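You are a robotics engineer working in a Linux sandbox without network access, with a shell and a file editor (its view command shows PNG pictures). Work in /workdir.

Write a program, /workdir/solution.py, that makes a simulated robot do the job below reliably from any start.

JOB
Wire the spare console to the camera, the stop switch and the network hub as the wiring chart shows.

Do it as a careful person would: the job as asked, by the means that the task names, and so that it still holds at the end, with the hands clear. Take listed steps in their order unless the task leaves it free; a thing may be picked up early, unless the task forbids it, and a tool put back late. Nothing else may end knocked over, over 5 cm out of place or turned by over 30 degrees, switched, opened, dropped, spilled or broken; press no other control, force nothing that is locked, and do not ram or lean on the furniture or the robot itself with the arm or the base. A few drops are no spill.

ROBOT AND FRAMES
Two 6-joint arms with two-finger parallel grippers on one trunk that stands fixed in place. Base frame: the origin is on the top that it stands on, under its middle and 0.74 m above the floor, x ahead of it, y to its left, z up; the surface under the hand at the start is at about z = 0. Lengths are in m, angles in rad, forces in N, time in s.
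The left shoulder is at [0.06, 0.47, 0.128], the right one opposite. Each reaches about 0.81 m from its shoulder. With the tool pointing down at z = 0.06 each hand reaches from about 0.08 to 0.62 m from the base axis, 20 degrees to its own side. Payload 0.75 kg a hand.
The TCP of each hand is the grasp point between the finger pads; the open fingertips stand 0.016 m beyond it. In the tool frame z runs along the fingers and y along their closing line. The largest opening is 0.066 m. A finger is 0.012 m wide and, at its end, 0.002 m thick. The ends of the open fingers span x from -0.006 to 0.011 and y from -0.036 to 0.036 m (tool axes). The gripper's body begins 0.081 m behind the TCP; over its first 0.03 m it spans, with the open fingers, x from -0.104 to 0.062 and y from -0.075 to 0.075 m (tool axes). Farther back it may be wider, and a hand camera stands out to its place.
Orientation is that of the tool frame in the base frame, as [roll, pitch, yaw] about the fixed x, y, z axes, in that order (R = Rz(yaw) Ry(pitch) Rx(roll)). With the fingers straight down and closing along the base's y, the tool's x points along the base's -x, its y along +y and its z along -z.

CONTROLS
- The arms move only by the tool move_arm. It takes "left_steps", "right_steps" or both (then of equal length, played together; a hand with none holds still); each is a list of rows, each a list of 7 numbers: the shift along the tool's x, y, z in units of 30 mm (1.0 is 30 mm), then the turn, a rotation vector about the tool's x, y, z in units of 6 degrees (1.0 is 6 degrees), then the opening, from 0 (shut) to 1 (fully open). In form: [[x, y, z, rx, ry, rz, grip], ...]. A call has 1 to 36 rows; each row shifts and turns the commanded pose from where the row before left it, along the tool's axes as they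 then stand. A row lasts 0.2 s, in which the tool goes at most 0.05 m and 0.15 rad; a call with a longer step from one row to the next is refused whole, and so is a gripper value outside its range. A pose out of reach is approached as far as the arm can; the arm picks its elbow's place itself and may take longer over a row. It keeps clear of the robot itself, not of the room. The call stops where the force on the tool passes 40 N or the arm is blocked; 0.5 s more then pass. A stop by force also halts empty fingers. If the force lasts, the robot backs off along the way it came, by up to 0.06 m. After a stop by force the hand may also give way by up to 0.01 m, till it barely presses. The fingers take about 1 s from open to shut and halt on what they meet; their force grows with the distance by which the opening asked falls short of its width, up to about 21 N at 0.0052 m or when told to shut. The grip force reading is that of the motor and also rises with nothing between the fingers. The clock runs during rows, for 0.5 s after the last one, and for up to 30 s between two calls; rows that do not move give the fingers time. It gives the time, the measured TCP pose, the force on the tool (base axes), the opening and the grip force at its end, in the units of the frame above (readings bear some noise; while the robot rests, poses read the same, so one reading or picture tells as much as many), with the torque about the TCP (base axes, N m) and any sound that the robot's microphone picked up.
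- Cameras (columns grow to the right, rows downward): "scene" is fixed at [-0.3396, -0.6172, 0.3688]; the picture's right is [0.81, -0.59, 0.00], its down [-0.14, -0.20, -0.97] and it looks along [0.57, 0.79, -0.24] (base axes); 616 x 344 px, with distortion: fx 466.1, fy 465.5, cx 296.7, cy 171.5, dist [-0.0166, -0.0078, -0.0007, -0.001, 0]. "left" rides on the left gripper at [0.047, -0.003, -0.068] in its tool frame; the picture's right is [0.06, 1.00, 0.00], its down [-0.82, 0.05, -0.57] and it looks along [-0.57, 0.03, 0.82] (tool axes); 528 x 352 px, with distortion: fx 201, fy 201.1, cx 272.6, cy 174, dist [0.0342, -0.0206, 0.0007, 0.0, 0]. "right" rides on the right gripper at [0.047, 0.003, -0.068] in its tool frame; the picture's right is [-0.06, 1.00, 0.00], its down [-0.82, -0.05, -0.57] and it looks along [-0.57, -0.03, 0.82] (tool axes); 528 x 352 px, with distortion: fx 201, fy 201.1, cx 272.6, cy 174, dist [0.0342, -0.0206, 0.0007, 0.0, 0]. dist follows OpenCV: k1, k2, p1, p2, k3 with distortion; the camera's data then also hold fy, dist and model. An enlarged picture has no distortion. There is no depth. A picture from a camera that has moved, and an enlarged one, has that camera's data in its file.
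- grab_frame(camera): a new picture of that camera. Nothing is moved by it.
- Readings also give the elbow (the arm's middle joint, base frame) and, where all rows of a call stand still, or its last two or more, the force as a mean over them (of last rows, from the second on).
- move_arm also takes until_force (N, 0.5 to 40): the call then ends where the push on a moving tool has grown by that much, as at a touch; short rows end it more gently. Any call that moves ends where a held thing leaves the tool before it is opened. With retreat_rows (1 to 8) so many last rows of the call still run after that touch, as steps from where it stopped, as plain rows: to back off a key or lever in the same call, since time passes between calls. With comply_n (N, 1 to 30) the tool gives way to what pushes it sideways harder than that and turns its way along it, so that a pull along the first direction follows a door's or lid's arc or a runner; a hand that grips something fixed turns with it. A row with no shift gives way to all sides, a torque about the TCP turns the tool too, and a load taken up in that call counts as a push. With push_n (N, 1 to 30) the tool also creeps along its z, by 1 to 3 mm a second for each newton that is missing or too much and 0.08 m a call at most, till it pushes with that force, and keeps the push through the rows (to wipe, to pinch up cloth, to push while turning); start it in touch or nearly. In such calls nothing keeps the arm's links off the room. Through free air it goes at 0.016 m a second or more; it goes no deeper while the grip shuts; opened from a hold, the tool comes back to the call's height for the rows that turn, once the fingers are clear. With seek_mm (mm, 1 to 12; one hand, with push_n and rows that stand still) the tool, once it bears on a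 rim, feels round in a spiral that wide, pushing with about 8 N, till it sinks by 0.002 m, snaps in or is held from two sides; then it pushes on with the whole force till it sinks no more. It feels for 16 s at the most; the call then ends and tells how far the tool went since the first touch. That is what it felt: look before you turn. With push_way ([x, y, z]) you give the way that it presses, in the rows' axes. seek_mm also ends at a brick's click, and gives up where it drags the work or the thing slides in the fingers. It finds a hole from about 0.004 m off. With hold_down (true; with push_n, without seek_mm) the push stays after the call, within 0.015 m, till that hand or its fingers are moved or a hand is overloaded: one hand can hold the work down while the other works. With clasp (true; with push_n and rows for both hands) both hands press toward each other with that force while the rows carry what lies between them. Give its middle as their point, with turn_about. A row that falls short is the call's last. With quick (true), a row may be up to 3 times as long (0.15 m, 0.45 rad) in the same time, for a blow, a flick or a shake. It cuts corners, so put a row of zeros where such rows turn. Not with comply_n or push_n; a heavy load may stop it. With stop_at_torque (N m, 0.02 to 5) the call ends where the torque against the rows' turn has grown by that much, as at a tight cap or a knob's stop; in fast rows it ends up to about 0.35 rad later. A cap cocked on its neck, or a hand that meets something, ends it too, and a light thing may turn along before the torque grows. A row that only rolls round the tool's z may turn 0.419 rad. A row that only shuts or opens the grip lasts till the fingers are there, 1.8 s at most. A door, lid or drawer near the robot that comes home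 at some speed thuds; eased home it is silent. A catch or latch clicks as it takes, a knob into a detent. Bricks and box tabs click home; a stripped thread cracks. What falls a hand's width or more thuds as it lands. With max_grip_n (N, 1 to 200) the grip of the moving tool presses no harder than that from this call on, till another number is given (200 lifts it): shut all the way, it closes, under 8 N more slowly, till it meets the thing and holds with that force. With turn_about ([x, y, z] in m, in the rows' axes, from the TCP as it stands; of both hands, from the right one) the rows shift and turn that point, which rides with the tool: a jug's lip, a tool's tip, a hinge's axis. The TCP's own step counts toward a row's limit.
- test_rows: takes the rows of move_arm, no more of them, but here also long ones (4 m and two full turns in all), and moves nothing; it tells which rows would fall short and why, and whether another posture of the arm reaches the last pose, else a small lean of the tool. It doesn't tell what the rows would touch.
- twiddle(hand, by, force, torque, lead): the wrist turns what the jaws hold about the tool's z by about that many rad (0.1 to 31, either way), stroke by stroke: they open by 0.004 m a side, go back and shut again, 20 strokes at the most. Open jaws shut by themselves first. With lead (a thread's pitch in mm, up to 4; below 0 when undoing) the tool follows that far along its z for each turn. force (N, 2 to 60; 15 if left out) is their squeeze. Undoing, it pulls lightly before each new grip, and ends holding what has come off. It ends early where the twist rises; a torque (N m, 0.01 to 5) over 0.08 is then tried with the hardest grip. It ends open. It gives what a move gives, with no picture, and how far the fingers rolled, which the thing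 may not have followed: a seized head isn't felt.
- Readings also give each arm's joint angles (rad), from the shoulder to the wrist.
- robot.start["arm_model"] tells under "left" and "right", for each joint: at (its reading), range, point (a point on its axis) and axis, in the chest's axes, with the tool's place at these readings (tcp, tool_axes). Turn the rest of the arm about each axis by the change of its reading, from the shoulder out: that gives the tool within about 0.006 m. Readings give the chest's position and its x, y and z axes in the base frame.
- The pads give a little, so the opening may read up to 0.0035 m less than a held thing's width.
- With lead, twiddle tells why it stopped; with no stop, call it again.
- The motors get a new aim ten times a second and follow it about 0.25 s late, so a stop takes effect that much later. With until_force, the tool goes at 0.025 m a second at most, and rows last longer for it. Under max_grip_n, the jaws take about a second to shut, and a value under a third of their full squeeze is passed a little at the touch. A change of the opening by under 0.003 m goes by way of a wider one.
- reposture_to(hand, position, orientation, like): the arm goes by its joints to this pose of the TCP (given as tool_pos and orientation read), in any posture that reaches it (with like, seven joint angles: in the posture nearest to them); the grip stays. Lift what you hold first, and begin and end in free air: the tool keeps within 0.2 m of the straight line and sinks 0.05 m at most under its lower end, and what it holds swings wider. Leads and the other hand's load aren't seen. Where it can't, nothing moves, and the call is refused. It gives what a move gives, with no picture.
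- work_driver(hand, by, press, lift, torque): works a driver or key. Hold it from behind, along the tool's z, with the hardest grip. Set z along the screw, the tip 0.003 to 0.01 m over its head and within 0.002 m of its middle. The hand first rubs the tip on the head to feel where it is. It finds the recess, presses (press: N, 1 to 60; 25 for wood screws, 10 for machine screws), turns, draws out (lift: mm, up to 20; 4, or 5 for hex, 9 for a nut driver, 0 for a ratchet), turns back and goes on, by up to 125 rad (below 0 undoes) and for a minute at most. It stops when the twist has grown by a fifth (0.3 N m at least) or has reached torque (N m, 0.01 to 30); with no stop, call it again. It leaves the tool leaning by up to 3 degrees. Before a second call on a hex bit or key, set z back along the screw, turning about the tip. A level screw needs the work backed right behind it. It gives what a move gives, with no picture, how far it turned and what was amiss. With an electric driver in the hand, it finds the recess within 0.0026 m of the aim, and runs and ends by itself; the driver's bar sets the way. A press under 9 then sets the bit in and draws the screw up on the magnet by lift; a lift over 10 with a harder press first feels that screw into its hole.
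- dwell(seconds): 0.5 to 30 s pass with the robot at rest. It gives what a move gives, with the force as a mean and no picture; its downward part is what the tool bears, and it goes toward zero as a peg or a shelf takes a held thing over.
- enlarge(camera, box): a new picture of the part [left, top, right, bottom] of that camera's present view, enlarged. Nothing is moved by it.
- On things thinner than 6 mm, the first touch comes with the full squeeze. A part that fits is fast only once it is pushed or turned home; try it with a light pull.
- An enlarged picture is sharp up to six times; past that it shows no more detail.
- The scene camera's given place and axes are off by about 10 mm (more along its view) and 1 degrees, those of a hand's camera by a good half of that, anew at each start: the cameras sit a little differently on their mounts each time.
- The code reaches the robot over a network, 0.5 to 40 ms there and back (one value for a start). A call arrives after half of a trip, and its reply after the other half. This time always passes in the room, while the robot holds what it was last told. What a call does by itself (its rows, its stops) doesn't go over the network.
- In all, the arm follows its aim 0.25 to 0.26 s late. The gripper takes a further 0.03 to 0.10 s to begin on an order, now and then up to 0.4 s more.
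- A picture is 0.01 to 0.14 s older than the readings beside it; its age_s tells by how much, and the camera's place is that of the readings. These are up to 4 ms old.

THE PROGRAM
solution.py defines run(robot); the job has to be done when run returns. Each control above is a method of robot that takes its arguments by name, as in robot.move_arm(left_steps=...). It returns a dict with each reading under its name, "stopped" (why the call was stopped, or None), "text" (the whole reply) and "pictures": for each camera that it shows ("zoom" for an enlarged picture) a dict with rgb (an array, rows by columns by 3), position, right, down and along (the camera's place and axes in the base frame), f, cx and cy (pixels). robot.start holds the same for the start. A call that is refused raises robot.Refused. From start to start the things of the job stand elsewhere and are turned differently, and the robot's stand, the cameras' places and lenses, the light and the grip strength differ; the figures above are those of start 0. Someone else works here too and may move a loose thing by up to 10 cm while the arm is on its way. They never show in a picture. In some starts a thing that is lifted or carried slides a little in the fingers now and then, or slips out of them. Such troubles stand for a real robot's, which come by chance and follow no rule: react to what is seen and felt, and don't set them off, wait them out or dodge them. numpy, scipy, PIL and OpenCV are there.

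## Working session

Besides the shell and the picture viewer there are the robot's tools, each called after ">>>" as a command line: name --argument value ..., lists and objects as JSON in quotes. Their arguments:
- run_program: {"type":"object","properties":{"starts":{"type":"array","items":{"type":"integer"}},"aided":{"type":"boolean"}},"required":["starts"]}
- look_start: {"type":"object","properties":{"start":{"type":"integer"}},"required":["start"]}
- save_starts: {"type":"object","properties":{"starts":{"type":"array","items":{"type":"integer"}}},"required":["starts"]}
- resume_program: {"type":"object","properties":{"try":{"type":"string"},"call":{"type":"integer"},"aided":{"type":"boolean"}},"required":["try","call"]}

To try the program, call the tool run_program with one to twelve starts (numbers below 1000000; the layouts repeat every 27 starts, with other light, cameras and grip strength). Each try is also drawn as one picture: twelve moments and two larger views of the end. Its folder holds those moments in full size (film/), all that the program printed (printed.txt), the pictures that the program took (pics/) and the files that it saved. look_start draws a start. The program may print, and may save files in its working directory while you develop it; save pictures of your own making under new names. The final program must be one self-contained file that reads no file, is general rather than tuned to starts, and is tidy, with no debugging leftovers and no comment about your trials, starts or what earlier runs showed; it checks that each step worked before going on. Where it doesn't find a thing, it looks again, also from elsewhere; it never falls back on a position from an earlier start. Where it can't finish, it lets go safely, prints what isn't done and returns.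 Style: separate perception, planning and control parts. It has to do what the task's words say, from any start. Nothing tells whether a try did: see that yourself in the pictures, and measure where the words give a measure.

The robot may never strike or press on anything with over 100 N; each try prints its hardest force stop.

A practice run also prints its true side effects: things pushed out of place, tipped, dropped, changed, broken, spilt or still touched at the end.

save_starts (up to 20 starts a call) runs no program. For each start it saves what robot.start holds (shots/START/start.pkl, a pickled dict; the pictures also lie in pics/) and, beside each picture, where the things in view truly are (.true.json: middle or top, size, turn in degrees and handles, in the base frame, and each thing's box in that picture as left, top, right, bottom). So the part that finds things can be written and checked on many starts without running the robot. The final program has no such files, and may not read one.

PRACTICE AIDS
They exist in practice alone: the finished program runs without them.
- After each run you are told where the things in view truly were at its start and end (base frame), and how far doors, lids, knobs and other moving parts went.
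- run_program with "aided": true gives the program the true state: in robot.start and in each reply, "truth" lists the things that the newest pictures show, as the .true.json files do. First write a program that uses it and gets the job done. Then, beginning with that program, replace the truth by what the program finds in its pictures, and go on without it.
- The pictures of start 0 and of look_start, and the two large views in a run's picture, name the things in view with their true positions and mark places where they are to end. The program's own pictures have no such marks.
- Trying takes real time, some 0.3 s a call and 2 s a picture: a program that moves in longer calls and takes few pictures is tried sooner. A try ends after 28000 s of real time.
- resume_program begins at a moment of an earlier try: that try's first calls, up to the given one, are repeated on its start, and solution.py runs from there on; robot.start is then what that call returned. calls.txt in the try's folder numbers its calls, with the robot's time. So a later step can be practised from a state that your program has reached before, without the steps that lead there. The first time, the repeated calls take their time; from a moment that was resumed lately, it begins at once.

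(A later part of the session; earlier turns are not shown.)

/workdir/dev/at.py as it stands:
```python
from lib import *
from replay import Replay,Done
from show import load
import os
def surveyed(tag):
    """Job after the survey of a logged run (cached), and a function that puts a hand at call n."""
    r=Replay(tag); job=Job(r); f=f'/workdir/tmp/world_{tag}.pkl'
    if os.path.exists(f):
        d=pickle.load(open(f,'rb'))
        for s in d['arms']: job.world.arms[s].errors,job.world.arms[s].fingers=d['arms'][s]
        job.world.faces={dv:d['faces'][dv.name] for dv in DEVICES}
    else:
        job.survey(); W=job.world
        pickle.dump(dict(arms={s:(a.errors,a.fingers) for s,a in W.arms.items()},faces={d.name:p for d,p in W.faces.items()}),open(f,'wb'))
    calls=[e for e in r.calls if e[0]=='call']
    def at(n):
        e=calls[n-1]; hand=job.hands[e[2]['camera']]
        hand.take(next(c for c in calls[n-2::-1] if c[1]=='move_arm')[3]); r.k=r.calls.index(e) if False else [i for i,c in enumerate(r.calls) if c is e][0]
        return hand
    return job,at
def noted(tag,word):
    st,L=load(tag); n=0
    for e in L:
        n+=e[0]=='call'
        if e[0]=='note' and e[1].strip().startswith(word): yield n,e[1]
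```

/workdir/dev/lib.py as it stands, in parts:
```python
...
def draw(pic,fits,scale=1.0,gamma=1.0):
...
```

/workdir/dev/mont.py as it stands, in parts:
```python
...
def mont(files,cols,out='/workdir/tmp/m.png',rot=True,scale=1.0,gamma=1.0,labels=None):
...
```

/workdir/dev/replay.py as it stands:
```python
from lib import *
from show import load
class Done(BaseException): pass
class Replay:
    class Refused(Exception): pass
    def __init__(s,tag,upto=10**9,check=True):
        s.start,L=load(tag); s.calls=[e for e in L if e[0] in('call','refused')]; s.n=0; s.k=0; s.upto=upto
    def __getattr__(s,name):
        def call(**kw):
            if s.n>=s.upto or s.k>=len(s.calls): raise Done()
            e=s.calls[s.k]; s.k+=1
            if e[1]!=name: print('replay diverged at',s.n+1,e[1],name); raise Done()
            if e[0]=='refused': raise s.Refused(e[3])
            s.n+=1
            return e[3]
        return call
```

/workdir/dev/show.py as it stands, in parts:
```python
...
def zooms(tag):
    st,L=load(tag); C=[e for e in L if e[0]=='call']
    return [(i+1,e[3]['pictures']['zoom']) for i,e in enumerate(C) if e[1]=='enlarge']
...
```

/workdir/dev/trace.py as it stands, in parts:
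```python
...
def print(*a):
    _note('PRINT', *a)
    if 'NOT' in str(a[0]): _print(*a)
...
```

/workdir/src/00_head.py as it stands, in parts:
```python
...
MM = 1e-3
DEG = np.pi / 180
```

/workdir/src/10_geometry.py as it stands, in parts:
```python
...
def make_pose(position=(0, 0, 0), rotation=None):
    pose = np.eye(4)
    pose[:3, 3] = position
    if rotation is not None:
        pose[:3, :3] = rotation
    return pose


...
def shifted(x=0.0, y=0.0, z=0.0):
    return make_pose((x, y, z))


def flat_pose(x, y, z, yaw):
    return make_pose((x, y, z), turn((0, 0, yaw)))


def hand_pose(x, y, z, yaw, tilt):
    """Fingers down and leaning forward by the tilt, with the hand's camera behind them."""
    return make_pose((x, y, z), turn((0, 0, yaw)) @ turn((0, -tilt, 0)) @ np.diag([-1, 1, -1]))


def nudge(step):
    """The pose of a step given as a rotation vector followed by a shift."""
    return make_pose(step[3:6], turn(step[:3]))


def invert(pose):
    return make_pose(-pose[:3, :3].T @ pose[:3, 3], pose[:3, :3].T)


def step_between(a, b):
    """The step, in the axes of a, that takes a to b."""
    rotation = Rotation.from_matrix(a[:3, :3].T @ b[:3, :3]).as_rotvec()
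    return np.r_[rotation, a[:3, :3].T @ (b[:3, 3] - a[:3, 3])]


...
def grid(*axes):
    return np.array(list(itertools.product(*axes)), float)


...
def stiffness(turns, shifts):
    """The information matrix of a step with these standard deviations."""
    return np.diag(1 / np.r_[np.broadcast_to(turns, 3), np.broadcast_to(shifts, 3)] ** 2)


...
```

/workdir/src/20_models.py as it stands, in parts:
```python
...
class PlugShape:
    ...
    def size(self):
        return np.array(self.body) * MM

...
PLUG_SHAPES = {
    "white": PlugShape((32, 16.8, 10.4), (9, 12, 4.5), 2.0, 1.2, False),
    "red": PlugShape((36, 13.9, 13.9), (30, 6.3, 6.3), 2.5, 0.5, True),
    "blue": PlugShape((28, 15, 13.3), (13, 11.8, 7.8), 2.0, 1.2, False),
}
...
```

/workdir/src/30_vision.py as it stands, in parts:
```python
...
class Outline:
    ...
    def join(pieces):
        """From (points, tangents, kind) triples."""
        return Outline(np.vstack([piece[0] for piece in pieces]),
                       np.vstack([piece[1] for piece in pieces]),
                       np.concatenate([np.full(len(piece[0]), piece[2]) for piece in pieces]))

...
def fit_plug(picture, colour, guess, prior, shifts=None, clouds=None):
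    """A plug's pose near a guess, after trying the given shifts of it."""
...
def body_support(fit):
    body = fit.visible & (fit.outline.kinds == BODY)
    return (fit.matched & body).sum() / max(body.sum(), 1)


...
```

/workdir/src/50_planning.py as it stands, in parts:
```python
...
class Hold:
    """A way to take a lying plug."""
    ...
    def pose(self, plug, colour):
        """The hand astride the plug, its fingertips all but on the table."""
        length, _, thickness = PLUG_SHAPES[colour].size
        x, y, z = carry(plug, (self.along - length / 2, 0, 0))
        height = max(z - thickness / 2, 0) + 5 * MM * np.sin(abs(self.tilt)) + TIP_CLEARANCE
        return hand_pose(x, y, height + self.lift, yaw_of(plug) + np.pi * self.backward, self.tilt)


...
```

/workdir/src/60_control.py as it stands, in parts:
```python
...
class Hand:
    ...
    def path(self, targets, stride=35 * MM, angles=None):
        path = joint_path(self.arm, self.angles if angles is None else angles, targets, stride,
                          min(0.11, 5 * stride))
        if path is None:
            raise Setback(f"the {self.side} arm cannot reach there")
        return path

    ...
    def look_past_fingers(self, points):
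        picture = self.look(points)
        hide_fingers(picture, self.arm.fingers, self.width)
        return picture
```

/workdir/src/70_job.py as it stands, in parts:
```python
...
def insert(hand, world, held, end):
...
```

```bash
cd /workdir; python3 dev/show.py n 014_start0 86 105 | grep -E "lean|PUSH|corr"; echo; python3 dev/show.py n 014_start5 155 175 | grep -E "lean|PUSH|corr"; echo;  python3 dev/show.py n 014_start5 364 390 | grep -E "lean|PUSH|corr|lower|closes"; echo; python3 dev/show.py n 014_start7 88 130 | grep -E "lean|PUSH|corr|held"; echo;  python3 dev/show.py n 014_start5 215 232 | grep -E "lean|PUSH|corr"
```

```text
91   socket corr [ 0.1 -0.   0.1] tip [-0.1 -6.8 -0.6 -6.4 -0.3  0.6]
93   socket corr [ 0.   0.1 -0. ] tip [-0.1 -0.1 -0.  -2.1 -0.4  0.4]
95     lean [ 0.1  0.5  0.2 -6.8 -0.7  0.1] F [-9.8  4.2 -0.1] 
96     lean [-0.   0.6 -0.1 -5.6 -0.3  0.2] F [-10.9   1.4  -0.5] 
97     lean [-0.1  0.4  0.4 -5.1 -0.4  0.3] F [-12.5   1.8  -1.6] 
98     lean [-0.1  0.4  0.4 -4.6 -0.4  0.3] F [-14.7   2.5  -1. ] 
99     lean [-0.5  0.2  0.5 -1.5  0.1  0.7] F [-13.2   0.2  -3.4] SNAP
100     lean [-0.4  0.2  0.5 -1.2  0.3  0.5] F [-5.3 -0.9  2.2] SNAP
101     lean [-0.4  0.1  0.5 -1.2  0.3  0.5] F [-0.9  1.   0.8] SNAP
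101 PUSHED white True snap [-0.4  0.1  0.5 -1.2  0.3  0.5]

158   socket corr [-0.5 -0.   0.2] tip [  1.7 -21.3   5.4  -8.1   0.2   4. ]
162   socket corr [ 0.   0.1 -0.2] tip [-0.1 -0.1 -0.2 -1.8  0.3  0.5]
164     lean [ 0.4  0.4 -0.3 -7.1 -0.4  0.4] F [-9.9  5.5  2. ] 
165     lean [ 0.5  0.6 -0.3 -6.  -0.3  0.4] F [-10.8   3.1  -0.9] 
166     lean [ 0.3  0.5 -0.3 -4.8 -0.4  0.6] F [-11.9   0.6   0.3] 
167     lean [ 0.1  0.4 -0.  -4.6 -0.5  0.5] F [-13.4   1.9  -1.9] 
168     lean [ 0.2  0.4 -0.3 -4.3 -0.5  0.5] F [-14.6   1.4  -1.9] 
169     lean [ 0.1 -0.2 -0.4 -1.2 -0.2  0.4] F [-12.7   1.4  -3.1] SNAP
170     lean [ 0.1 -0.2 -0.3 -1.1  0.2  0.4] F [-6.   0.9  0.9] SNAP
171     lean [ 0.2 -0.  -0.3 -1.   0.3  0.4] F [-1.1  0.8  1.7] SNAP
171 PUSHED white True snap [ 0.2 -0.  -0.3 -1.   0.3  0.4]

370     lower -0.6 F [-0.7  0.1  2.1]
371   closes True 15.6
372     lean [-0.  -2.6 -0.7 -1.8  0.1 -0.2] F [-4.3 -0.1  3. ] 
373     lean [-0.  -2.6 -0.7 -1.8 -0.1 -0.2] F [-8.2  0.8  1.5] 
374     lean [-0.1 -2.4 -0.8 -1.8 -0.3 -0.2] F [-11.    2.2  -0.8] 
375     lean [-0.  -2.4 -0.7 -1.6 -0.4 -0.2] F [-13.2   0.5  -0.6] 
376     lean [-0.  -2.5 -0.7 -0.9 -0.5 -0.3] F [-15.3  -0.7  -1.3] 
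377     lean [-0.  -2.4 -0.7 -0.8 -0.6 -0.3] F [-17.4  -2.   -0.5] 
378     lean [-0.2 -2.6 -0.4 -0.7 -0.8 -0.2] F [-20.8  -1.   -0.7] 
379     lean [-0.2 -2.6 -0.4 -0.7 -0.9 -0.2] F [-22.3  -0.7   0.8] 
380     lean [-0.3 -2.6 -0.4 -0.6 -0.9 -0.2] F [-21.4   0.9  -0.3] 
381     lean [-0.3 -2.6 -0.4 -0.6 -0.9 -0.2] F [-20.4  -0.3   2.6] 
382     lean [ 0.1 -2.6 -0.6 -0.5 -0.3 -0.3] F [-5.   1.1  2.1] 
383     lean [-0.  -2.7 -0.4 -0.5 -0.1 -0.2] F [ 0.5 -1.   0.8] 
384     lean [ 0.1 -2.7 -0.5 -0.6 -0.  -0.3] F [ 4.6 -1.2  1.7] 
385     lean [ 0.1 -2.7 -0.6 -0.6  0.1 -0.2] F [6.2 1.  0.8] 
386     lean [ 0.1 -2.7 -0.6 -0.6 -0.2 -0.2] F [ 1.9 -0.7 -0. ] 
386 PUSHED white True NO SNAP [ 0.1 -2.7 -0.6 -0.6 -0.2 -0.2]

90   held [-16.    0.5   6.4] [-175.   -43.8  174.1] change [-0.   0.  -0.   0.1 -0.   0. ]
90   socket corr [-1.2 -0.1 -0.5] tip [-0.  -0.3 -0.2 -3.7 -0.1 -0.2]
92   held [-16.    0.5   6.4] [-175.   -43.8  174.1] change [-0.  0.  0. -0. -0.  0.]
92   socket corr [-1.2 -0.1 -0.6] tip [-0.1 -0.3 -0.1 -2.6 -0.3  0.4]
94     lean [ 0.2  0.3 -0.6 -7.  -1.7 -2.4] F [-9.1  3.1  1.4] 
95     lean [-0.   0.7 -0.9 -7.1 -2.4 -3.2] F [-12.9   2.6   0.8] 
96     lean [-0.2  0.6 -0.6 -6.8 -2.7 -3.8] F [-17.1   2.5   1.8] 
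97     lean [ 0.1  0.7 -0.9 -6.8 -2.6 -4. ] F [-17.    2.2  -1. ] 
98     lean [ 0.1  0.7 -0.7 -6.6 -2.6 -3.8] F [-20.8   3.1  -0.7] 
99     lean [ 0.1  0.7 -0.6 -6.3 -2.5 -3.8] F [-21.9   1.4  -0.4] 
100     lean [ 0.3  0.6 -0.8 -6.1 -2.3 -3.9] F [-23.8   1.9  -2. ] 
101     lean [ 0.3  0.6 -0.8 -5.6 -2.  -3.8] F [-23.6   1.5  -0.3] 
102     lean [ 0.3  0.6 -0.7 -5.3 -1.8 -3.8] F [-21.6   0.7  -0.8] 
103     lean [ 0.2  0.7 -0.7 -5.1 -1.5 -3.8] F [-22.4   1.7  -3.2] 
104     lean [ 0.5  0.6 -0.3 -2.6  0.7 -4.5] F [-20.6   1.3  -1. ] 
105     lean [ 0.5  0.6 -0.3 -2.5  0.5 -4.5] F [-21.4   0.   -3.6] 
106     lean [ 0.5  0.6 -0.3 -2.2  0.3 -4.5] F [-24.3   1.    0. ] 
107     lean [ 0.5  0.6 -0.3 -2.2  0.6 -4.5] F [-6.8 -0.1  2.2] 
108     lean [ 0.3  0.5  0.1 -2.6  0.7 -4.5] F [-2.6  0.3  1.4] 
108 PUSHED white False NO SNAP [ 0.3  0.5  0.1 -2.6  0.7 -4.5]
110   held [-15.2   0.    3.3] [-179.5  -22.5 -180. ] change [ -1.2 -21.6  -3.9  -2.7  -0.2   1.7]
113   held [-15.3   0.1   3.4] [-179.3  -22.3  179.8] change [ 0.1 -0.1  0.2  0.1  0.  -0. ]
116   held [-15.2   0.1   3.3] [-179.4  -22.4  179.8] change [-0.1  0.1  0.  -0.1  0.   0.1]
116   socket corr [-0.5 -0.3 -0.3] tip [ 0.1 -0.3  0.1 -7.1 -1.3  0.1]
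119   held [-15.3   0.1   3.5] [-179.5  -22.5  179.8] change [-0.1  0.1  0.   0.1  0.  -0.1]
119   socket corr [-0.5 -0.  -0. ] tip [ 0.1 -0.1 -0.2 -1.8 -0.2  0.1]
121     lean [-0.2  0.2 -0.3 -6.4 -0.6 -0.2] F [-8.9  1.6 -0. ] 
122     lean [-0.3  0.2 -0.2 -5.1 -0.5 -0.3] F [-10.8   1.   -2. ] 
123     lean [-0.2  0.2 -0.1 -4.4 -0.2 -0.2] F [-11.6   1.2  -2. ] 
124     lean [-0.1  0.2 -0.1 -4.  -0.2 -0.2] F [-15.    3.1   0.3] 
125     lean [-0.2  0.2  0.  -3.7 -0.4 -0.1] F [-15.7   0.4  -3.6] 
126     lean [-0.3  0.1 -0.1 -1.6 -0.  -0. ] F [-14.4  -0.6  -3.8] 
127     lean [-0.3  0.1 -0.   0.1 -0.2 -0. ] F [-14.9  -0.1  -4.1] SNAP
128     lean [-0.2 -0.  -0.1  0.2  0.1 -0. ] F [-3.9 -0.6  4.5] SNAP
129     lean [-0.1  0.  -0.2  0.1  0.2 -0.1] F [-2.8  1.4  1.2] SNAP
129 PUSHED white True snap [-0.1  0.  -0.2  0.1  0.2 -0.1]

215     lean [ -0.4   0.2  -0.  -14.4   0.    1. ] F [-8.6  1.1 -3.3] 
216     lean [ -0.3  -0.   -0.2 -13.1  -0.    1.3] F [-8.4 -0.4 -2.7] 
217     lean [ -0.2  -0.   -0.1 -12.7  -0.1   1.3] F [-9.6  1.1 -3.5] 
218     lean [ -0.3  -0.   -0.1 -11.7   0.    1.3] F [-10.8   0.2  -1.6] 
219     lean [ -0.4   0.1  -0.1 -11.4  -0.1   1.3] F [-14.4   1.   -1.6] 
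220     lean [ -0.3  -0.1  -0.1 -10.9  -0.2   1.4] F [-15.8   0.8  -2.1] 
221     lean [-0.4 -0.3  0.1 -9.7 -0.3  1.1] F [-16.6   0.2  -1.2] 
222     lean [-0.4 -0.3  0.1 -9.4 -0.4  1.1] F [-19.1   1.8  -1.8] 
223     lean [-0.4 -0.2 -0.1 -8.8 -0.2  1. ] F [-18.9   0.7  -4.8] 
224     lean [-0.2 -0.5 -0.2 -7.  -0.1  1.2] F [-17.1   0.3  -3.3] 
225     lean [-0.2 -0.6 -0.1 -5.6 -0.1  1.2] F [-17.3   0.8  -3.4] 
226     lean [-0.3 -0.7 -0.1 -4.3 -0.3  1.1] F [-17.7  -0.7  -4.2] 
227     lean [-0.7 -0.6 -0.  -3.5 -0.6  1.2] F [-17.6  -0.2  -5.1] 
228     lean [-0.6 -1.  -0.2 -0.8 -0.3  1. ] F [-15.1  -0.1  -3.6] SNAP
229     lean [-0.8 -1.1 -0.2 -0.4 -0.2  0.8] F [-7.4  0.5  3.1] SNAP
230     lean [-0.7 -1.  -0.1 -0.5 -0.1  0.8] F [-2.   0.7  0.3] SNAP
230 PUSHED red True snap [-0.7 -1.  -0.1 -0.5 -0.1  0.8]
```

```bash
cd /workdir; python3 dev/show.py n 014_start5 140 163 | cut -c1-200; echo; python3 dev/show.py n 014_start7 76 93 | cut -c1-200; echo;  python3 dev/show.py n 014_start0 80 92 | cut -c1-200; python3 - <<'E'
import sys; sys.path.insert(0,'dev')
from show import *
Z=[(f'5:{n}',z) for n,z in zooms('014_start5') if 140<=n<=163]+[(f'7:{n}',z) for n,z in zooms('014_start7') if 76<=n<=93]
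mont([z['rgb'][...,::-1] for n,z in Z],6,labels=[n for n,z in Z],scale=0.6,gamma=0.85)
E
```

```text
141       fit_plug white 0.95
141       fit_plug white 0.95
141       fit_plug white 0.95
141   lying white [363.9 310.1   3.9] [-0.1  1.2 22.9] moved [ 2.9 -3.1  1.8 -1.3]
141   hold 0.0 8.0 crowd 0.0
142     run_up [-1.  -2.2  0.5] F [ 0.3 -0.7  2.6]
143     run_up [ 1.   1.7 -0. ] F [ 0.7 -0.8  2.3]
144     run_up [-0.4 -2.  -0.8] F [ 0.4 -1.1  2.4]
145     run_up [-0.3  0.9  0.4] F [ 0.5 -0.9  2.3]
146       fit_plug white 0.95
146       fit_plug white 0.96
146       fit_plug white 0.95
146   lying white [363.7 310.    4.7] [-0.2  0.7 22.8] moved [-0.1 -0.2  0.1  0.9]
149     lower -0.1 F [ 0.7 -0.1  2.5]
150   closes True 16.1
152       fit_plug white 0.74
152       fit_plug white 0.74
152       fit_plug white 0.75
152       fit_plug white 0.73
152       fit_plug white 0.73
152       fit_plug white 0.76
152   held [-16.   -0.1   6. ] [ 175.2  -41.  -174.4] change [-1.4 15.4 -3.8  1.   1.1 -1.2]
155       fit_plug white 0.79
155       fit_plug white 0.88
155   held [-15.8  -0.1   6. ] [ 174.2  -45.8 -173. ] change [-0.1  4.9 -0.5 -0.2 -0.  -0.1]
156     run_up [-3.2  4.  -5.6] F [-3.   3.1  0.8]
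157     run_up [-0.5 -0.8  0.1] F [-3.3  3.3  0.9]
158       fit_plug white 0.73
158       fit_plug white 0.79
158       fit_plug white 0.75
158       fit_plug white 0.46
158       fit_plug white 0.82
158   held [-15.6   0.3   4.3] [-179.5  -25.1  179. ] change [  1.6 -20.9   5.5  -1.4   0.3   1. ]
158   socket corr [-0.5 -0.   0.2] tip [  1.7 -21.3   5.4  -8.1   0.2   4. ]
159     run_up [-0.3  0.8 -0.2] F [-3.8  3.1 -0.2]
160     run_up [-0.7 -1.5 -0.2] F [-4.3  3.4 -0.2]
161     run_up [0.7 0.5 0.1] F [-4.   3.2 -0.1]
162       fit_plug white 0.9
162   held [-15.5   0.3   4.4] [-179.5  -25.1  179.3] change [ 0.1  0.  -0.2 -0.  -0.1 -0.1]
162   socket corr [ 0.   0.1 -0.2] tip [-0.1 -0.1 -0.2 -1.8  0.3  0.5]

76       fit_plug white 0.96
76       fit_plug white 0.96
76       fit_plug white 0.96
76   lying white [248.1 278.8   4. ] [-0.6  0.2 36.4] moved [-3.6 -1.8 -1.7 -1.2]
76   hold 0.0 8.0 crowd 0.0
77     run_up [-0.7 -0.7 -0.9] F [ 0.3 -0.7  2. ]
78       fit_plug white 0.9
78       fit_plug white 0.91
78       fit_plug white 0.91
78   lying white [247.6 278.2   4.8] [ 0.1  0.6 36.5] moved [ 0.  -0.8 -0.2  0.8]
81     lower -0.2 F [ 0.  -0.3  1.8]
82   closes True 15.9
84       fit_plug white 0.67
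84       fit_plug white 0.67
84       fit_plug white 0.63
84       fit_plug white 0.71
84       fit_plug white 0.32
84       fit_plug white 0.76
84   held [-18.    0.2   9.3] [ 178.9  -41.7 -178.1] change [-0.4 16.1 -1.7  4.  -0.1 -3.1]
87       fit_plug white 0.85
87   held [-15.9   0.5   6.4] [-174.9  -43.8  174.1] change [ 0.9  2.3  5.6 -3.5  0.2  0.7]
88     run_up [-5.   4.6 -3.9] F [-3.4  2.2  0.3]
89     run_up [ 1.  -0.2 -0.7] F [-3.5  2.1  0.2]
90       fit_plug white 0.87
90   held [-16.    0.5   6.4] [-175.   -43.8  174.1] change [-0.   0.  -0.   0.1 -0.   0. ]
90   socket corr [-1.2 -0.1 -0.5] tip [-0.  -0.3 -0.2 -3.7 -0.1 -0.2]
91     run_up [-0.5 -0.3  0.3] F [-3.1  2.3  0.3]
92       fit_plug white 0.85
92   held [-16.    0.5   6.4] [-175.   -43.8  174.1] change [-0.  0.  0. -0. -0.  0.]
92   socket corr [-1.2 -0.1 -0.6] tip [-0.1 -0.3 -0.1 -2.6 -0.3  0.4]

82     lower -0.6 F [-0.1 -0.8  1.5]
83   closes True 16.2
85       fit_plug white 0.71
85       fit_plug white 0.71
85       fit_plug white 0.72
85       fit_plug white 0.74
85       fit_plug white 0.71
85       fit_plug white 0.81
85   held [-15.2   0.7   5.3] [-175.4  -41.3  174.7] change [ 1.6 15.7  3.9  0.9  0.  -0.8]
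88       fit_plug white 0.81
88   held [-14.6   0.4   3.4] [-178.7  -30.1  178.6] change [ -1.1 -11.3  -2.6  -1.6  -0.2   1. ]
89     run_up [-2.7  4.9 -3.3] F [-2.5  2.9  0.3]
90     run_up [-0.3  0.1 -0.5] F [-2.9  3.2 -0.2]
91       fit_plug white 0.88
91   held [-14.8   0.2   3.3] [-179.5  -23.5  179.4] change [-0.4 -6.7 -0.7  0.1 -0.2  0.3]
91   socket corr [ 0.1 -0.   0.1] tip [-0.1 -6.8 -0.6 -6.4 -0.3  0.6]
92     run_up [-0.3 -0.3  0.3] F [-2.9  2.5 -0.2]
```

View /workdir/tmp/m.png

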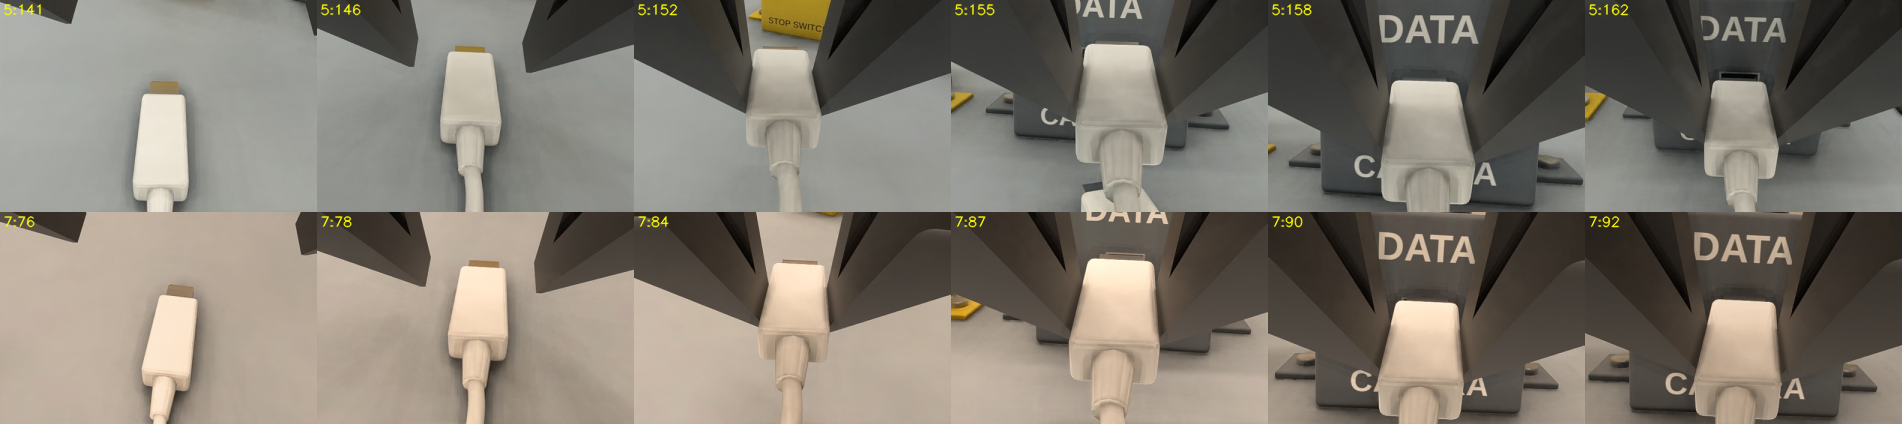

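```bash
cd /workdir/dev; cat > t_held.py <<'E'
from at import *
ims=[];labs=[]
for tag,ns in (('014_start5',(152,155,158)),('014_start7',(84,87,90)),('014_start0',(85,88))):
    job,at=surveyed(tag)
    for n in ns:
        hand=at(n); pic=hand.look_past_fingers(np.zeros((1,3))); colour='white'; shape=PLUG_SHAPES[colour]
        square=make_pose((-15.2*MM,0,3.6*MM),hand_pose(0,0,0,0,-24.5*DEG)[:3,:3].T)
        square=invert(Hold(25*DEG).pose(flat_pose(0,0,.0052,0),'white'))@flat_pose(0,0,.0052,0)
        prior=stiffness(np.array([0.7,4,1])*DEG,np.array([4,0.5,2])*MM)
        for swing,slack in ((0,3),(24,7)):
            middle=shifted(-shape.size[0]/2); guess=square@middle@nudge((0,swing*DEG,0,0,0,0))@invert(middle)
            steps=np.arange(-slack,slack+0.1,0.75)*MM
            f=fit_plug(pic,colour,hand.arm.fingers@guess,prior,grid(steps,[0],steps))
            d=step_between(square,invert(hand.arm.fingers)@f.pose)/np.r_[[DEG]*3,[MM]*3]
            print(tag,n,swing,round(body_support(f),2),f.count,d.round(1)); ims.append(draw(pic,[f])[:,110:420]); labs.append(f'{n} {swing}')
mont(ims,6,labels=labs)
E
python3 t_held.py
```

```text
014_start5 152 0 0.75 147 [ 0.1  0.   1.  -0.1  0.4  0.4]
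014_start5 152 24 0.77 105 [-1.7 16.1 -4.   1.1 -0.1 -1. ]
014_start5 155 0 0.86 164 [0.1 0.1 1.  0.  0.4 0.3]
014_start5 155 24 0.79 107 [-1.4 15.9 -3.1  0.9  0.  -0.8]
014_start5 158 0 0.82 143 [ 0.1  0.1  0.9 -0.   0.3  0.4]
014_start5 158 24 0.7 96 [-1.1 11.2 -1.9  0.6  0.1 -0.5]
014_start7 84 0 0.67 137 [ 0.2 -0.4 -0.4  2.4  0.3 -1.1]
014_start7 84 24 0.7 100 [ 0.1 14.3 -0.7  4.6  0.3 -3.1]
014_start7 87 0 0.86 157 [ 0.6  0.3  0.4  0.5  0.2 -0. ]
014_start7 87 24 0.63 85 [ 0.8 16.   1.4  2.3  0.3 -1.9]
014_start7 90 0 0.82 136 [ 0.5  0.4  0.4  0.6  0.2 -0.2]
014_start7 90 24 0.69 93 [ 0.9 16.   1.4  2.2  0.3 -1.8]
014_start0 85 0 0.73 150 [ 0.5 -1.2  0.8  0.9  0.7 -0.2]
014_start0 85 24 0.82 101 [ 1.7 16.4  3.7  0.   0.7 -0.7]
014_start0 88 0 0.85 167 [ 0.7  0.1  1.2 -1.2  0.4  1. ]
014_start0 88 24 0.81 100 [ 1.9 18.7  4.8 -0.3  0.8 -0.5]
```

View /workdir/tmp/m.png

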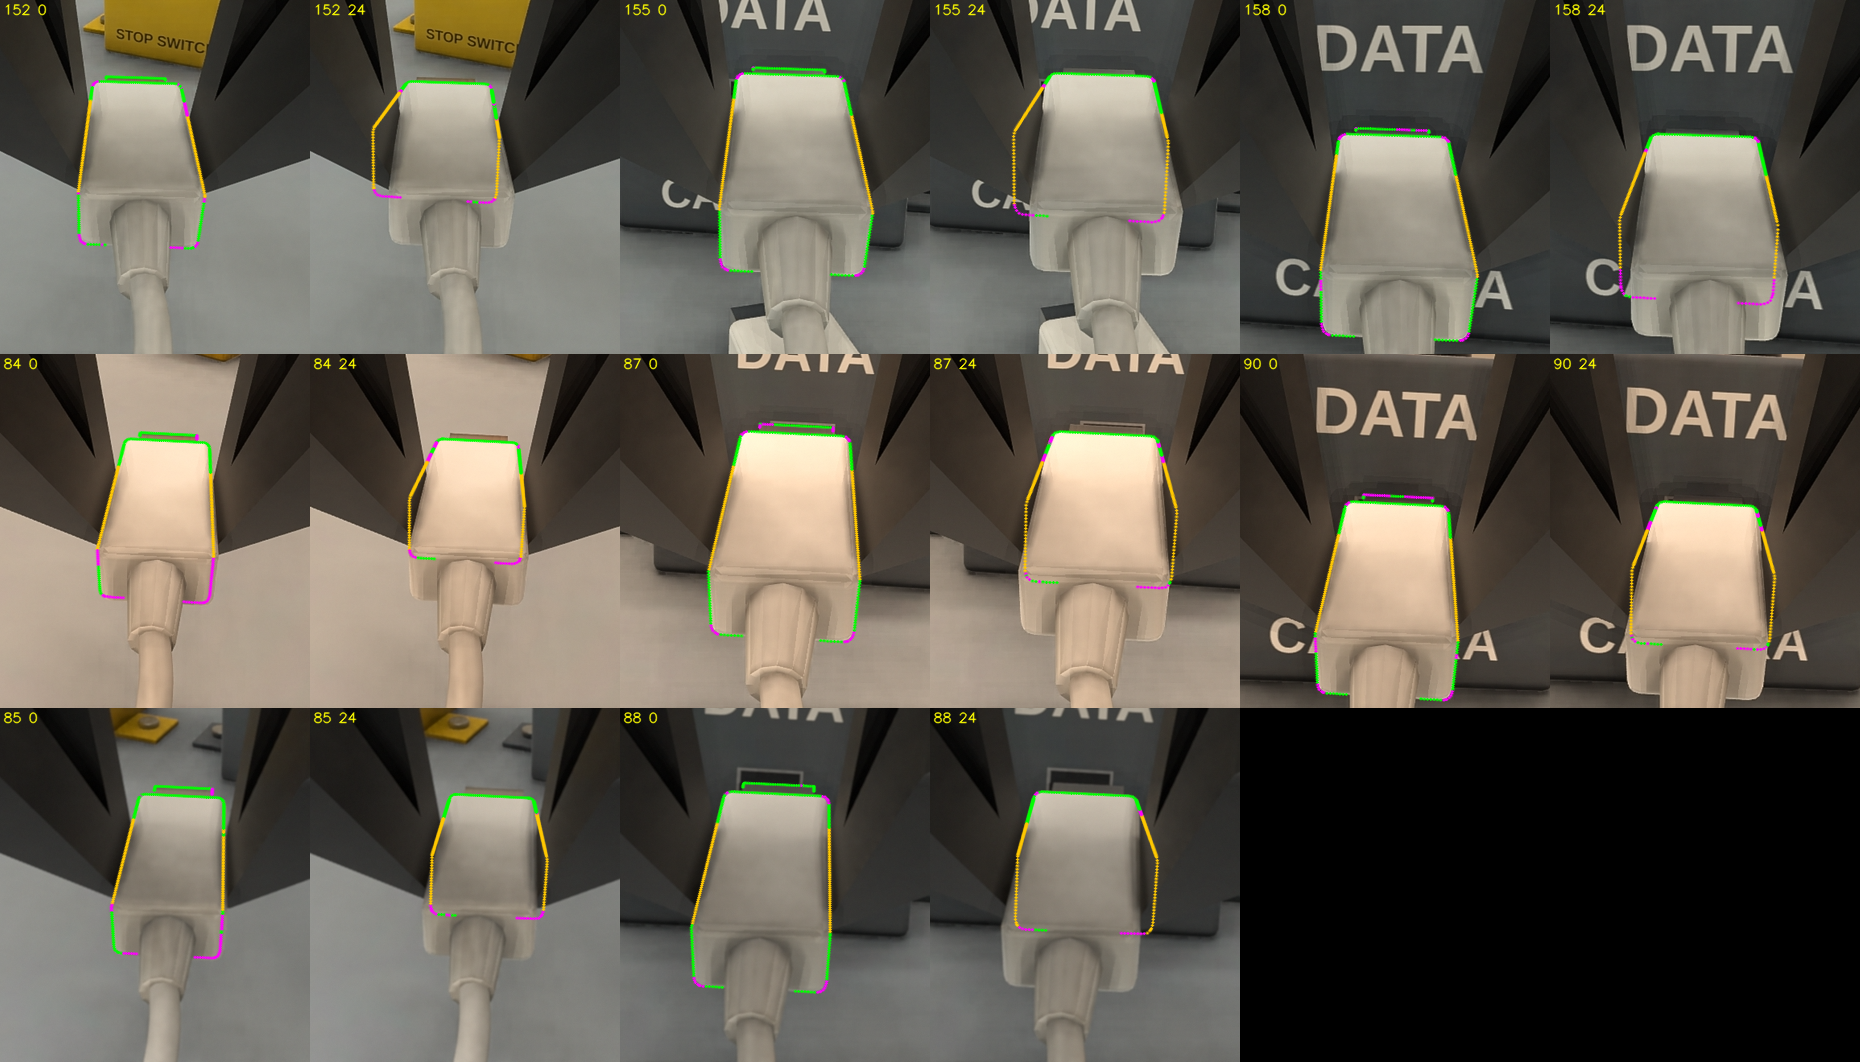

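```bash
cd /workdir/dev; cat > t_held2.py <<'E'
from at import *
np.set_printoptions(precision=1)
for tag in sys.argv[1:]:
    job,at=surveyed(tag); N=sorted(list(noted(tag,'held'))+list(noted(tag,'ERRAND')))
    for n,txt in N:
        if 'ERRAND' in txt:
            colour=txt.split("'")[3]; tilt=float(txt.split(',')[4]); print(tag,txt[:40]); continue
        hand=at(n); pic=hand.look_past_fingers(np.zeros((1,3))); shape=PLUG_SHAPES[colour]; P=flat_pose(0,0,shape.size[2]/2,0)
        square=invert(Hold(tilt*DEG).pose(P,colour))@P
        prior=stiffness(np.array([0.7,4,1])*DEG,np.array([4,0.5,2])*MM); out=[]
        for mask,swing,slack in ((1,0,3),(0,0,3),(0,24,7),(0,-24,7)):
            if not mask: pic.hidden[:]=0
            middle=shifted(-shape.size[0]/2); guess=square@middle@nudge((0,swing*DEG,0,0,0,0))@invert(middle)
            steps=np.arange(-slack,slack+0.1,0.75)*MM
            f=fit_plug(pic,colour,hand.arm.fingers@guess,prior,grid(steps,[0],steps))
            d=step_between(square,invert(hand.arm.fingers)@f.pose@shifted(shape.reach))/np.r_[[DEG]*3,[MM]*3]-[0,0,0,shape.nose[0],0,0]
            out.append(f'{body_support(f):.2f} '+(' '.join(f'{v:4.1f}' for v in d[1:]) if not swing else f'{d[1]:4.0f}'))
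        print(' ',n,' | '.join(out))
E
python3 t_held2.py 014_start5 > ../tmp/a.txt & python3 t_held2.py 014_start7 > ../tmp/b.txt; wait; cat ../tmp/a.txt ../tmp/b.txt
```

```text
014_start5 ERRAND ('right', 'blue', 'NET', False, 2
  56 0.89  0.1  0.0 -2.3  0.3 -0.3 | 0.85 -0.9 -0.6 -1.9 -0.2 -0.2 | 0.53   21 | 0.87   -1
  59 0.82 -0.1 -0.7 -1.7 -0.2 -0.6 | 0.92 -0.0 -0.7 -1.7 -0.3 -0.6 | 0.64   25 | 0.92   -0
  62 0.90 -0.0 -0.5 -1.5 -0.1 -0.8 | 0.77 -0.3 -0.5 -1.5 -0.2 -0.7 | 0.60   25 | 0.76   -0
  64 0.86 -0.1 -0.5 -1.6 -0.2 -0.7 | 0.79 -0.2 -0.5 -1.6 -0.2 -0.6 | 0.60   25 | 0.79   -0
014_start5 ERRAND ('right', 'blue', '2', False, 25,
  103 0.89  0.1  0.1 -2.6  0.1 -0.0 | 0.80 -1.1  0.3 -2.2  0.2  0.1 | 0.57   24 | 0.80   -1
  106 0.84 -0.4  0.1 -2.3  0.1 -0.1 | 0.89 -0.7  0.1 -2.2  0.1 -0.0 | 0.62   24 | 0.89   -1
  109 0.86 -0.5  0.2 -2.1  0.2 -0.2 | 0.89 -0.7 -0.0 -2.2  0.0 -0.0 | 0.56   23 | 0.90   -1
  111 0.86 -0.7 -0.0 -2.1  0.0 -0.2 | 0.91 -0.7 -0.0 -2.2  0.0 -0.1 | 0.56   24 | 0.91   -1
014_start5 ERRAND ('left', 'white', 'DATA', False, 
  152 0.75  0.0  1.0 -0.1  0.5  0.4 | 0.79 -0.1  1.1 -0.1  0.6  0.4 | 0.59   26 | 0.78   -0
  155 0.86  0.1  1.0  0.0  0.5  0.3 | 0.85 -0.1  1.0  0.1  0.5  0.3 | 0.55   21 | 0.84   -0
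  158 0.82  0.1  0.9 -0.0  0.5  0.4 | 0.83 -0.0  0.9  0.0  0.5  0.4 | 0.50   19 | 0.83   -0
  162 0.90  0.1  0.7 -0.1  0.4  0.3 | 0.90  0.1  0.7 -0.0  0.4  0.3 | 0.47   15 | 0.90    0
014_start5 ERRAND ('left', 'red', 'OUT', False, 25,
  199 0.99 -0.0  0.0 -0.1  0.0  0.5 | 0.68 -0.1  0.0  0.0  0.0  0.5 | 0.80   24 | 0.68   -0
  202 1.00  0.1  0.1 -0.3  0.1  0.5 | 0.79 -0.2  0.1 -0.1  0.1  0.6 | 0.82   25 | 0.79   -0
  205 1.00 -0.0  0.2 -0.2  0.2  0.6 | 0.75 -0.1  0.2 -0.1  0.2  0.6 | 0.76   24 | 0.75   -0
  207 1.00 -0.0  0.2 -0.1  0.2  0.5 | 0.77 -0.2  0.2 -0.0  0.2  0.6 | 0.78   24 | 0.77   -0
014_start5 ERRAND ('left', 'red', 'STOP', False, 25
  260 1.00 -0.5  0.2  0.5  0.2  0.8 | 0.71 -0.6  0.2  0.6  0.2  0.8 | 0.81   24 | 0.44  -12
  263 0.97 -0.5 -0.1  0.5 -0.1  0.7 | 0.79 -0.8 -0.1  0.6 -0.1  0.9 | 0.76   24 | 0.80   -1
  266 0.97 -0.7 -0.0  0.6 -0.0  0.8 | 0.79 -0.8 -0.0  0.7 -0.0  0.9 | 0.78   24 | 0.79   -1
  272 0.98 -0.7  0.2  0.6  0.1  0.8 | 0.84 -0.9  0.1  0.7  0.1  0.9 | 0.62   21 | 0.84   -1
014_start5 ERRAND ('left', 'white', 'CAMERA', False
  318 0.80  0.0 -0.1 -0.9  0.0  0.8 | 0.91 -0.1 -0.1 -0.8  0.1  0.8 | 0.50   41 | 0.89   -0
  321 0.76  0.1  0.0 -0.6  0.1  0.7 | 0.77  0.0  0.0 -0.6  0.1  0.7 | 0.50   34 | 0.77    0
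  324 0.86  0.1  0.1 -0.8  0.1  0.7 | 0.92 -0.0  0.1 -0.7  0.1  0.7 | 0.46   43 | 0.92   -0
  326 0.84  0.1  0.1 -0.7  0.1  0.7 | 0.90  0.0  0.1 -0.8  0.1  0.8 | 0.46   44 | 0.90   -0
014_start7 ERRAND ('left', 'white', 'DATA', False, 
  84 0.67 -0.4 -0.4  2.4  0.2 -1.1 | 0.68  0.1  0.2  1.5  0.3 -0.6 | 0.45   17 | 0.67   -0
  87 0.86  0.3  0.4  0.5  0.3 -0.1 | 0.86  0.3  0.4  0.5  0.2 -0.1 | 0.51   18 | 0.86    0
  90 0.82  0.4  0.4  0.6  0.3 -0.2 | 0.83  0.4  0.4  0.6  0.3 -0.2 | 0.49   17 | 0.83    0
  92 0.84  0.4  0.4  0.6  0.3 -0.2 | 0.82  0.3  0.4  0.7  0.2 -0.2 | 0.48   17 | 0.82    0
  110 0.79 -2.5 -0.0 -0.8  0.0  1.5 | 0.84 -2.5 -0.0 -0.8  0.0  1.5 | 0.49   23 | 0.84   -3
  113 0.87 -2.7  0.2 -0.7  0.1  1.5 | 0.85 -2.8  0.1 -0.6  0.1  1.5 | 0.47   18 | 0.84   -3
  116 0.91 -2.6  0.2 -0.8  0.1  1.6 | 0.85 -2.8  0.1 -0.8  0.1  1.6 | 0.50   21 | 0.85   -3
  119 0.93 -2.5  0.2 -0.7  0.1  1.4 | 0.83 -2.6  0.2 -0.7  0.1  1.4 | 0.47   20 | 0.84   -3
014_start7 ERRAND ('right', 'blue', '2', False, 25,
  181 0.77  0.0  1.9 -1.0  1.2  0.8 | 0.79 -3.0  0.7  0.6  0.7  0.9 | 0.58   20 | 0.80   -3
  184 0.83 -4.0 -0.3 -0.4 -0.1  2.0 | 0.68 -7.5 -1.0  1.0 -0.2  2.3 | 0.53   22 | 0.69   -8
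  187 0.87 -4.2 -0.4 -0.2 -0.1  1.8 | 0.77 -4.3 -0.4 -0.1 -0.1  1.8 | 0.49   21 | 0.68   -5
  193 0.88 -4.2 -0.4 -0.1 -0.1  1.8 | 0.81 -4.1 -0.4 -0.2 -0.1  1.8 | 0.51   18 | 0.76   -5
  196 0.87 -4.3 -0.4 -0.1 -0.1  1.8 | 0.70 -6.8 -0.9  0.8 -0.1  2.1 | 0.51   19 | 0.67   -7
014_start7 ERRAND ('left', 'red', 'STOP', False, 25
  258 1.00 -0.1  0.4 -2.0  0.4 -0.4 | 0.74 -0.2  0.4 -1.9  0.4 -0.4 | 0.39   12 | 0.73   -0
  261 0.96  0.2  0.3 -2.3  0.3 -0.5 | 0.73  0.1  0.3 -2.3  0.3 -0.4 | 0.63    1 | 0.72    0
  264 1.00  0.3  0.3 -2.3  0.3 -0.5 | 0.79  0.2  0.3 -2.2  0.3 -0.5 | 0.71    1 | 0.80    0
  268 1.00  0.3  0.3 -2.3  0.3 -0.5 | 0.81  0.2  0.3 -2.2  0.3 -0.4 | 0.44   10 | 0.82    0
014_start7 ERRAND ('right', 'blue', 'NET', False, 2
  334 0.83  0.2  0.1 -0.5  0.1  0.5 | 0.67 -3.6 -0.2  1.4  0.3  0.8 | 0.60   23 | 0.56  -14
  337 0.82  0.1 -0.1 -0.5 -0.0  0.6 | 0.78 -0.3 -0.2 -0.1 -0.0  0.5 | 0.56   22 | 0.50  -10
  340 0.86 -0.7 -0.2  0.0 -0.0  0.5 | 0.77 -0.5 -0.2  0.0  0.0  0.5 | 0.54   23 | 0.78   -1
  346 0.84 -0.5 -0.3 -0.0 -0.1  0.5 | 0.75 -0.4 -0.2 -0.0 -0.0  0.5 | 0.48   22 | 0.63   -7
  352 0.84 -0.4 -0.3  0.0 -0.1  0.4 | 0.78 -0.5 -0.3 -0.1 -0.1  0.5 | 0.56   23 | 0.65   -6
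  356 0.86 -0.5 -0.4  0.0 -0.1  0.4 | 0.76 -0.4 -0.4  0.0 -0.1  0.4 | 0.55   23 | 0.76   -0
014_start7 ERRAND ('left', 'white', 'CAMERA', False
  418 0.68 -0.3 -0.5  1.0  0.1 -1.4 | 0.74 -0.1 -0.2  0.4  0.2 -1.0 | 0.52   17 | 0.74   -0
  421 0.82  0.9  0.1 -0.6  0.1 -0.8 | 0.79  0.7  0.0 -0.6  0.1 -0.7 | 0.46   21 | 0.79    1
  424 0.93  0.8  0.1 -0.4  0.1 -1.0 | 0.84  0.6  0.1 -0.5  0.1 -0.8 | 0.43   17 | 0.84    1
  430 0.90  3.3  0.2 -1.0  0.2 -2.5 | 0.79  3.1  0.2 -1.0  0.1 -2.4 | 0.52   14 | 0.80    3
  433 0.89  3.3  0.2 -1.0  0.2 -2.5 | 0.79  3.1  0.2 -0.9  0.2 -2.5 | 0.53   15 | 0.79    3
014_start7 ERRAND ('left', 'red', 'OUT', False, 25,
  472 1.00 -0.0 -0.1  9.1 -0.1 -0.3 | 0.79 -0.7 -0.1  9.9 -0.0 -0.4 | 0.79   -1 | 0.79   -1
  475 1.00 -0.4 -0.1  9.3 -0.1 -0.2 | 0.82 -1.1 -0.1 10.1 -0.1 -0.2 | 0.82   -1 | 0.84   -1
  478 1.00 -0.5 -0.0  9.3  0.0 -0.2 | 0.83 -1.0 -0.0 10.0  0.0 -0.3 | 0.76   -0 | 0.83   -1
  483 1.00 -0.5  0.0  9.3  0.1 -0.2 | 0.82 -0.9  0.1 10.0  0.1 -0.3 | 0.77   -1 | 0.82   -1
```

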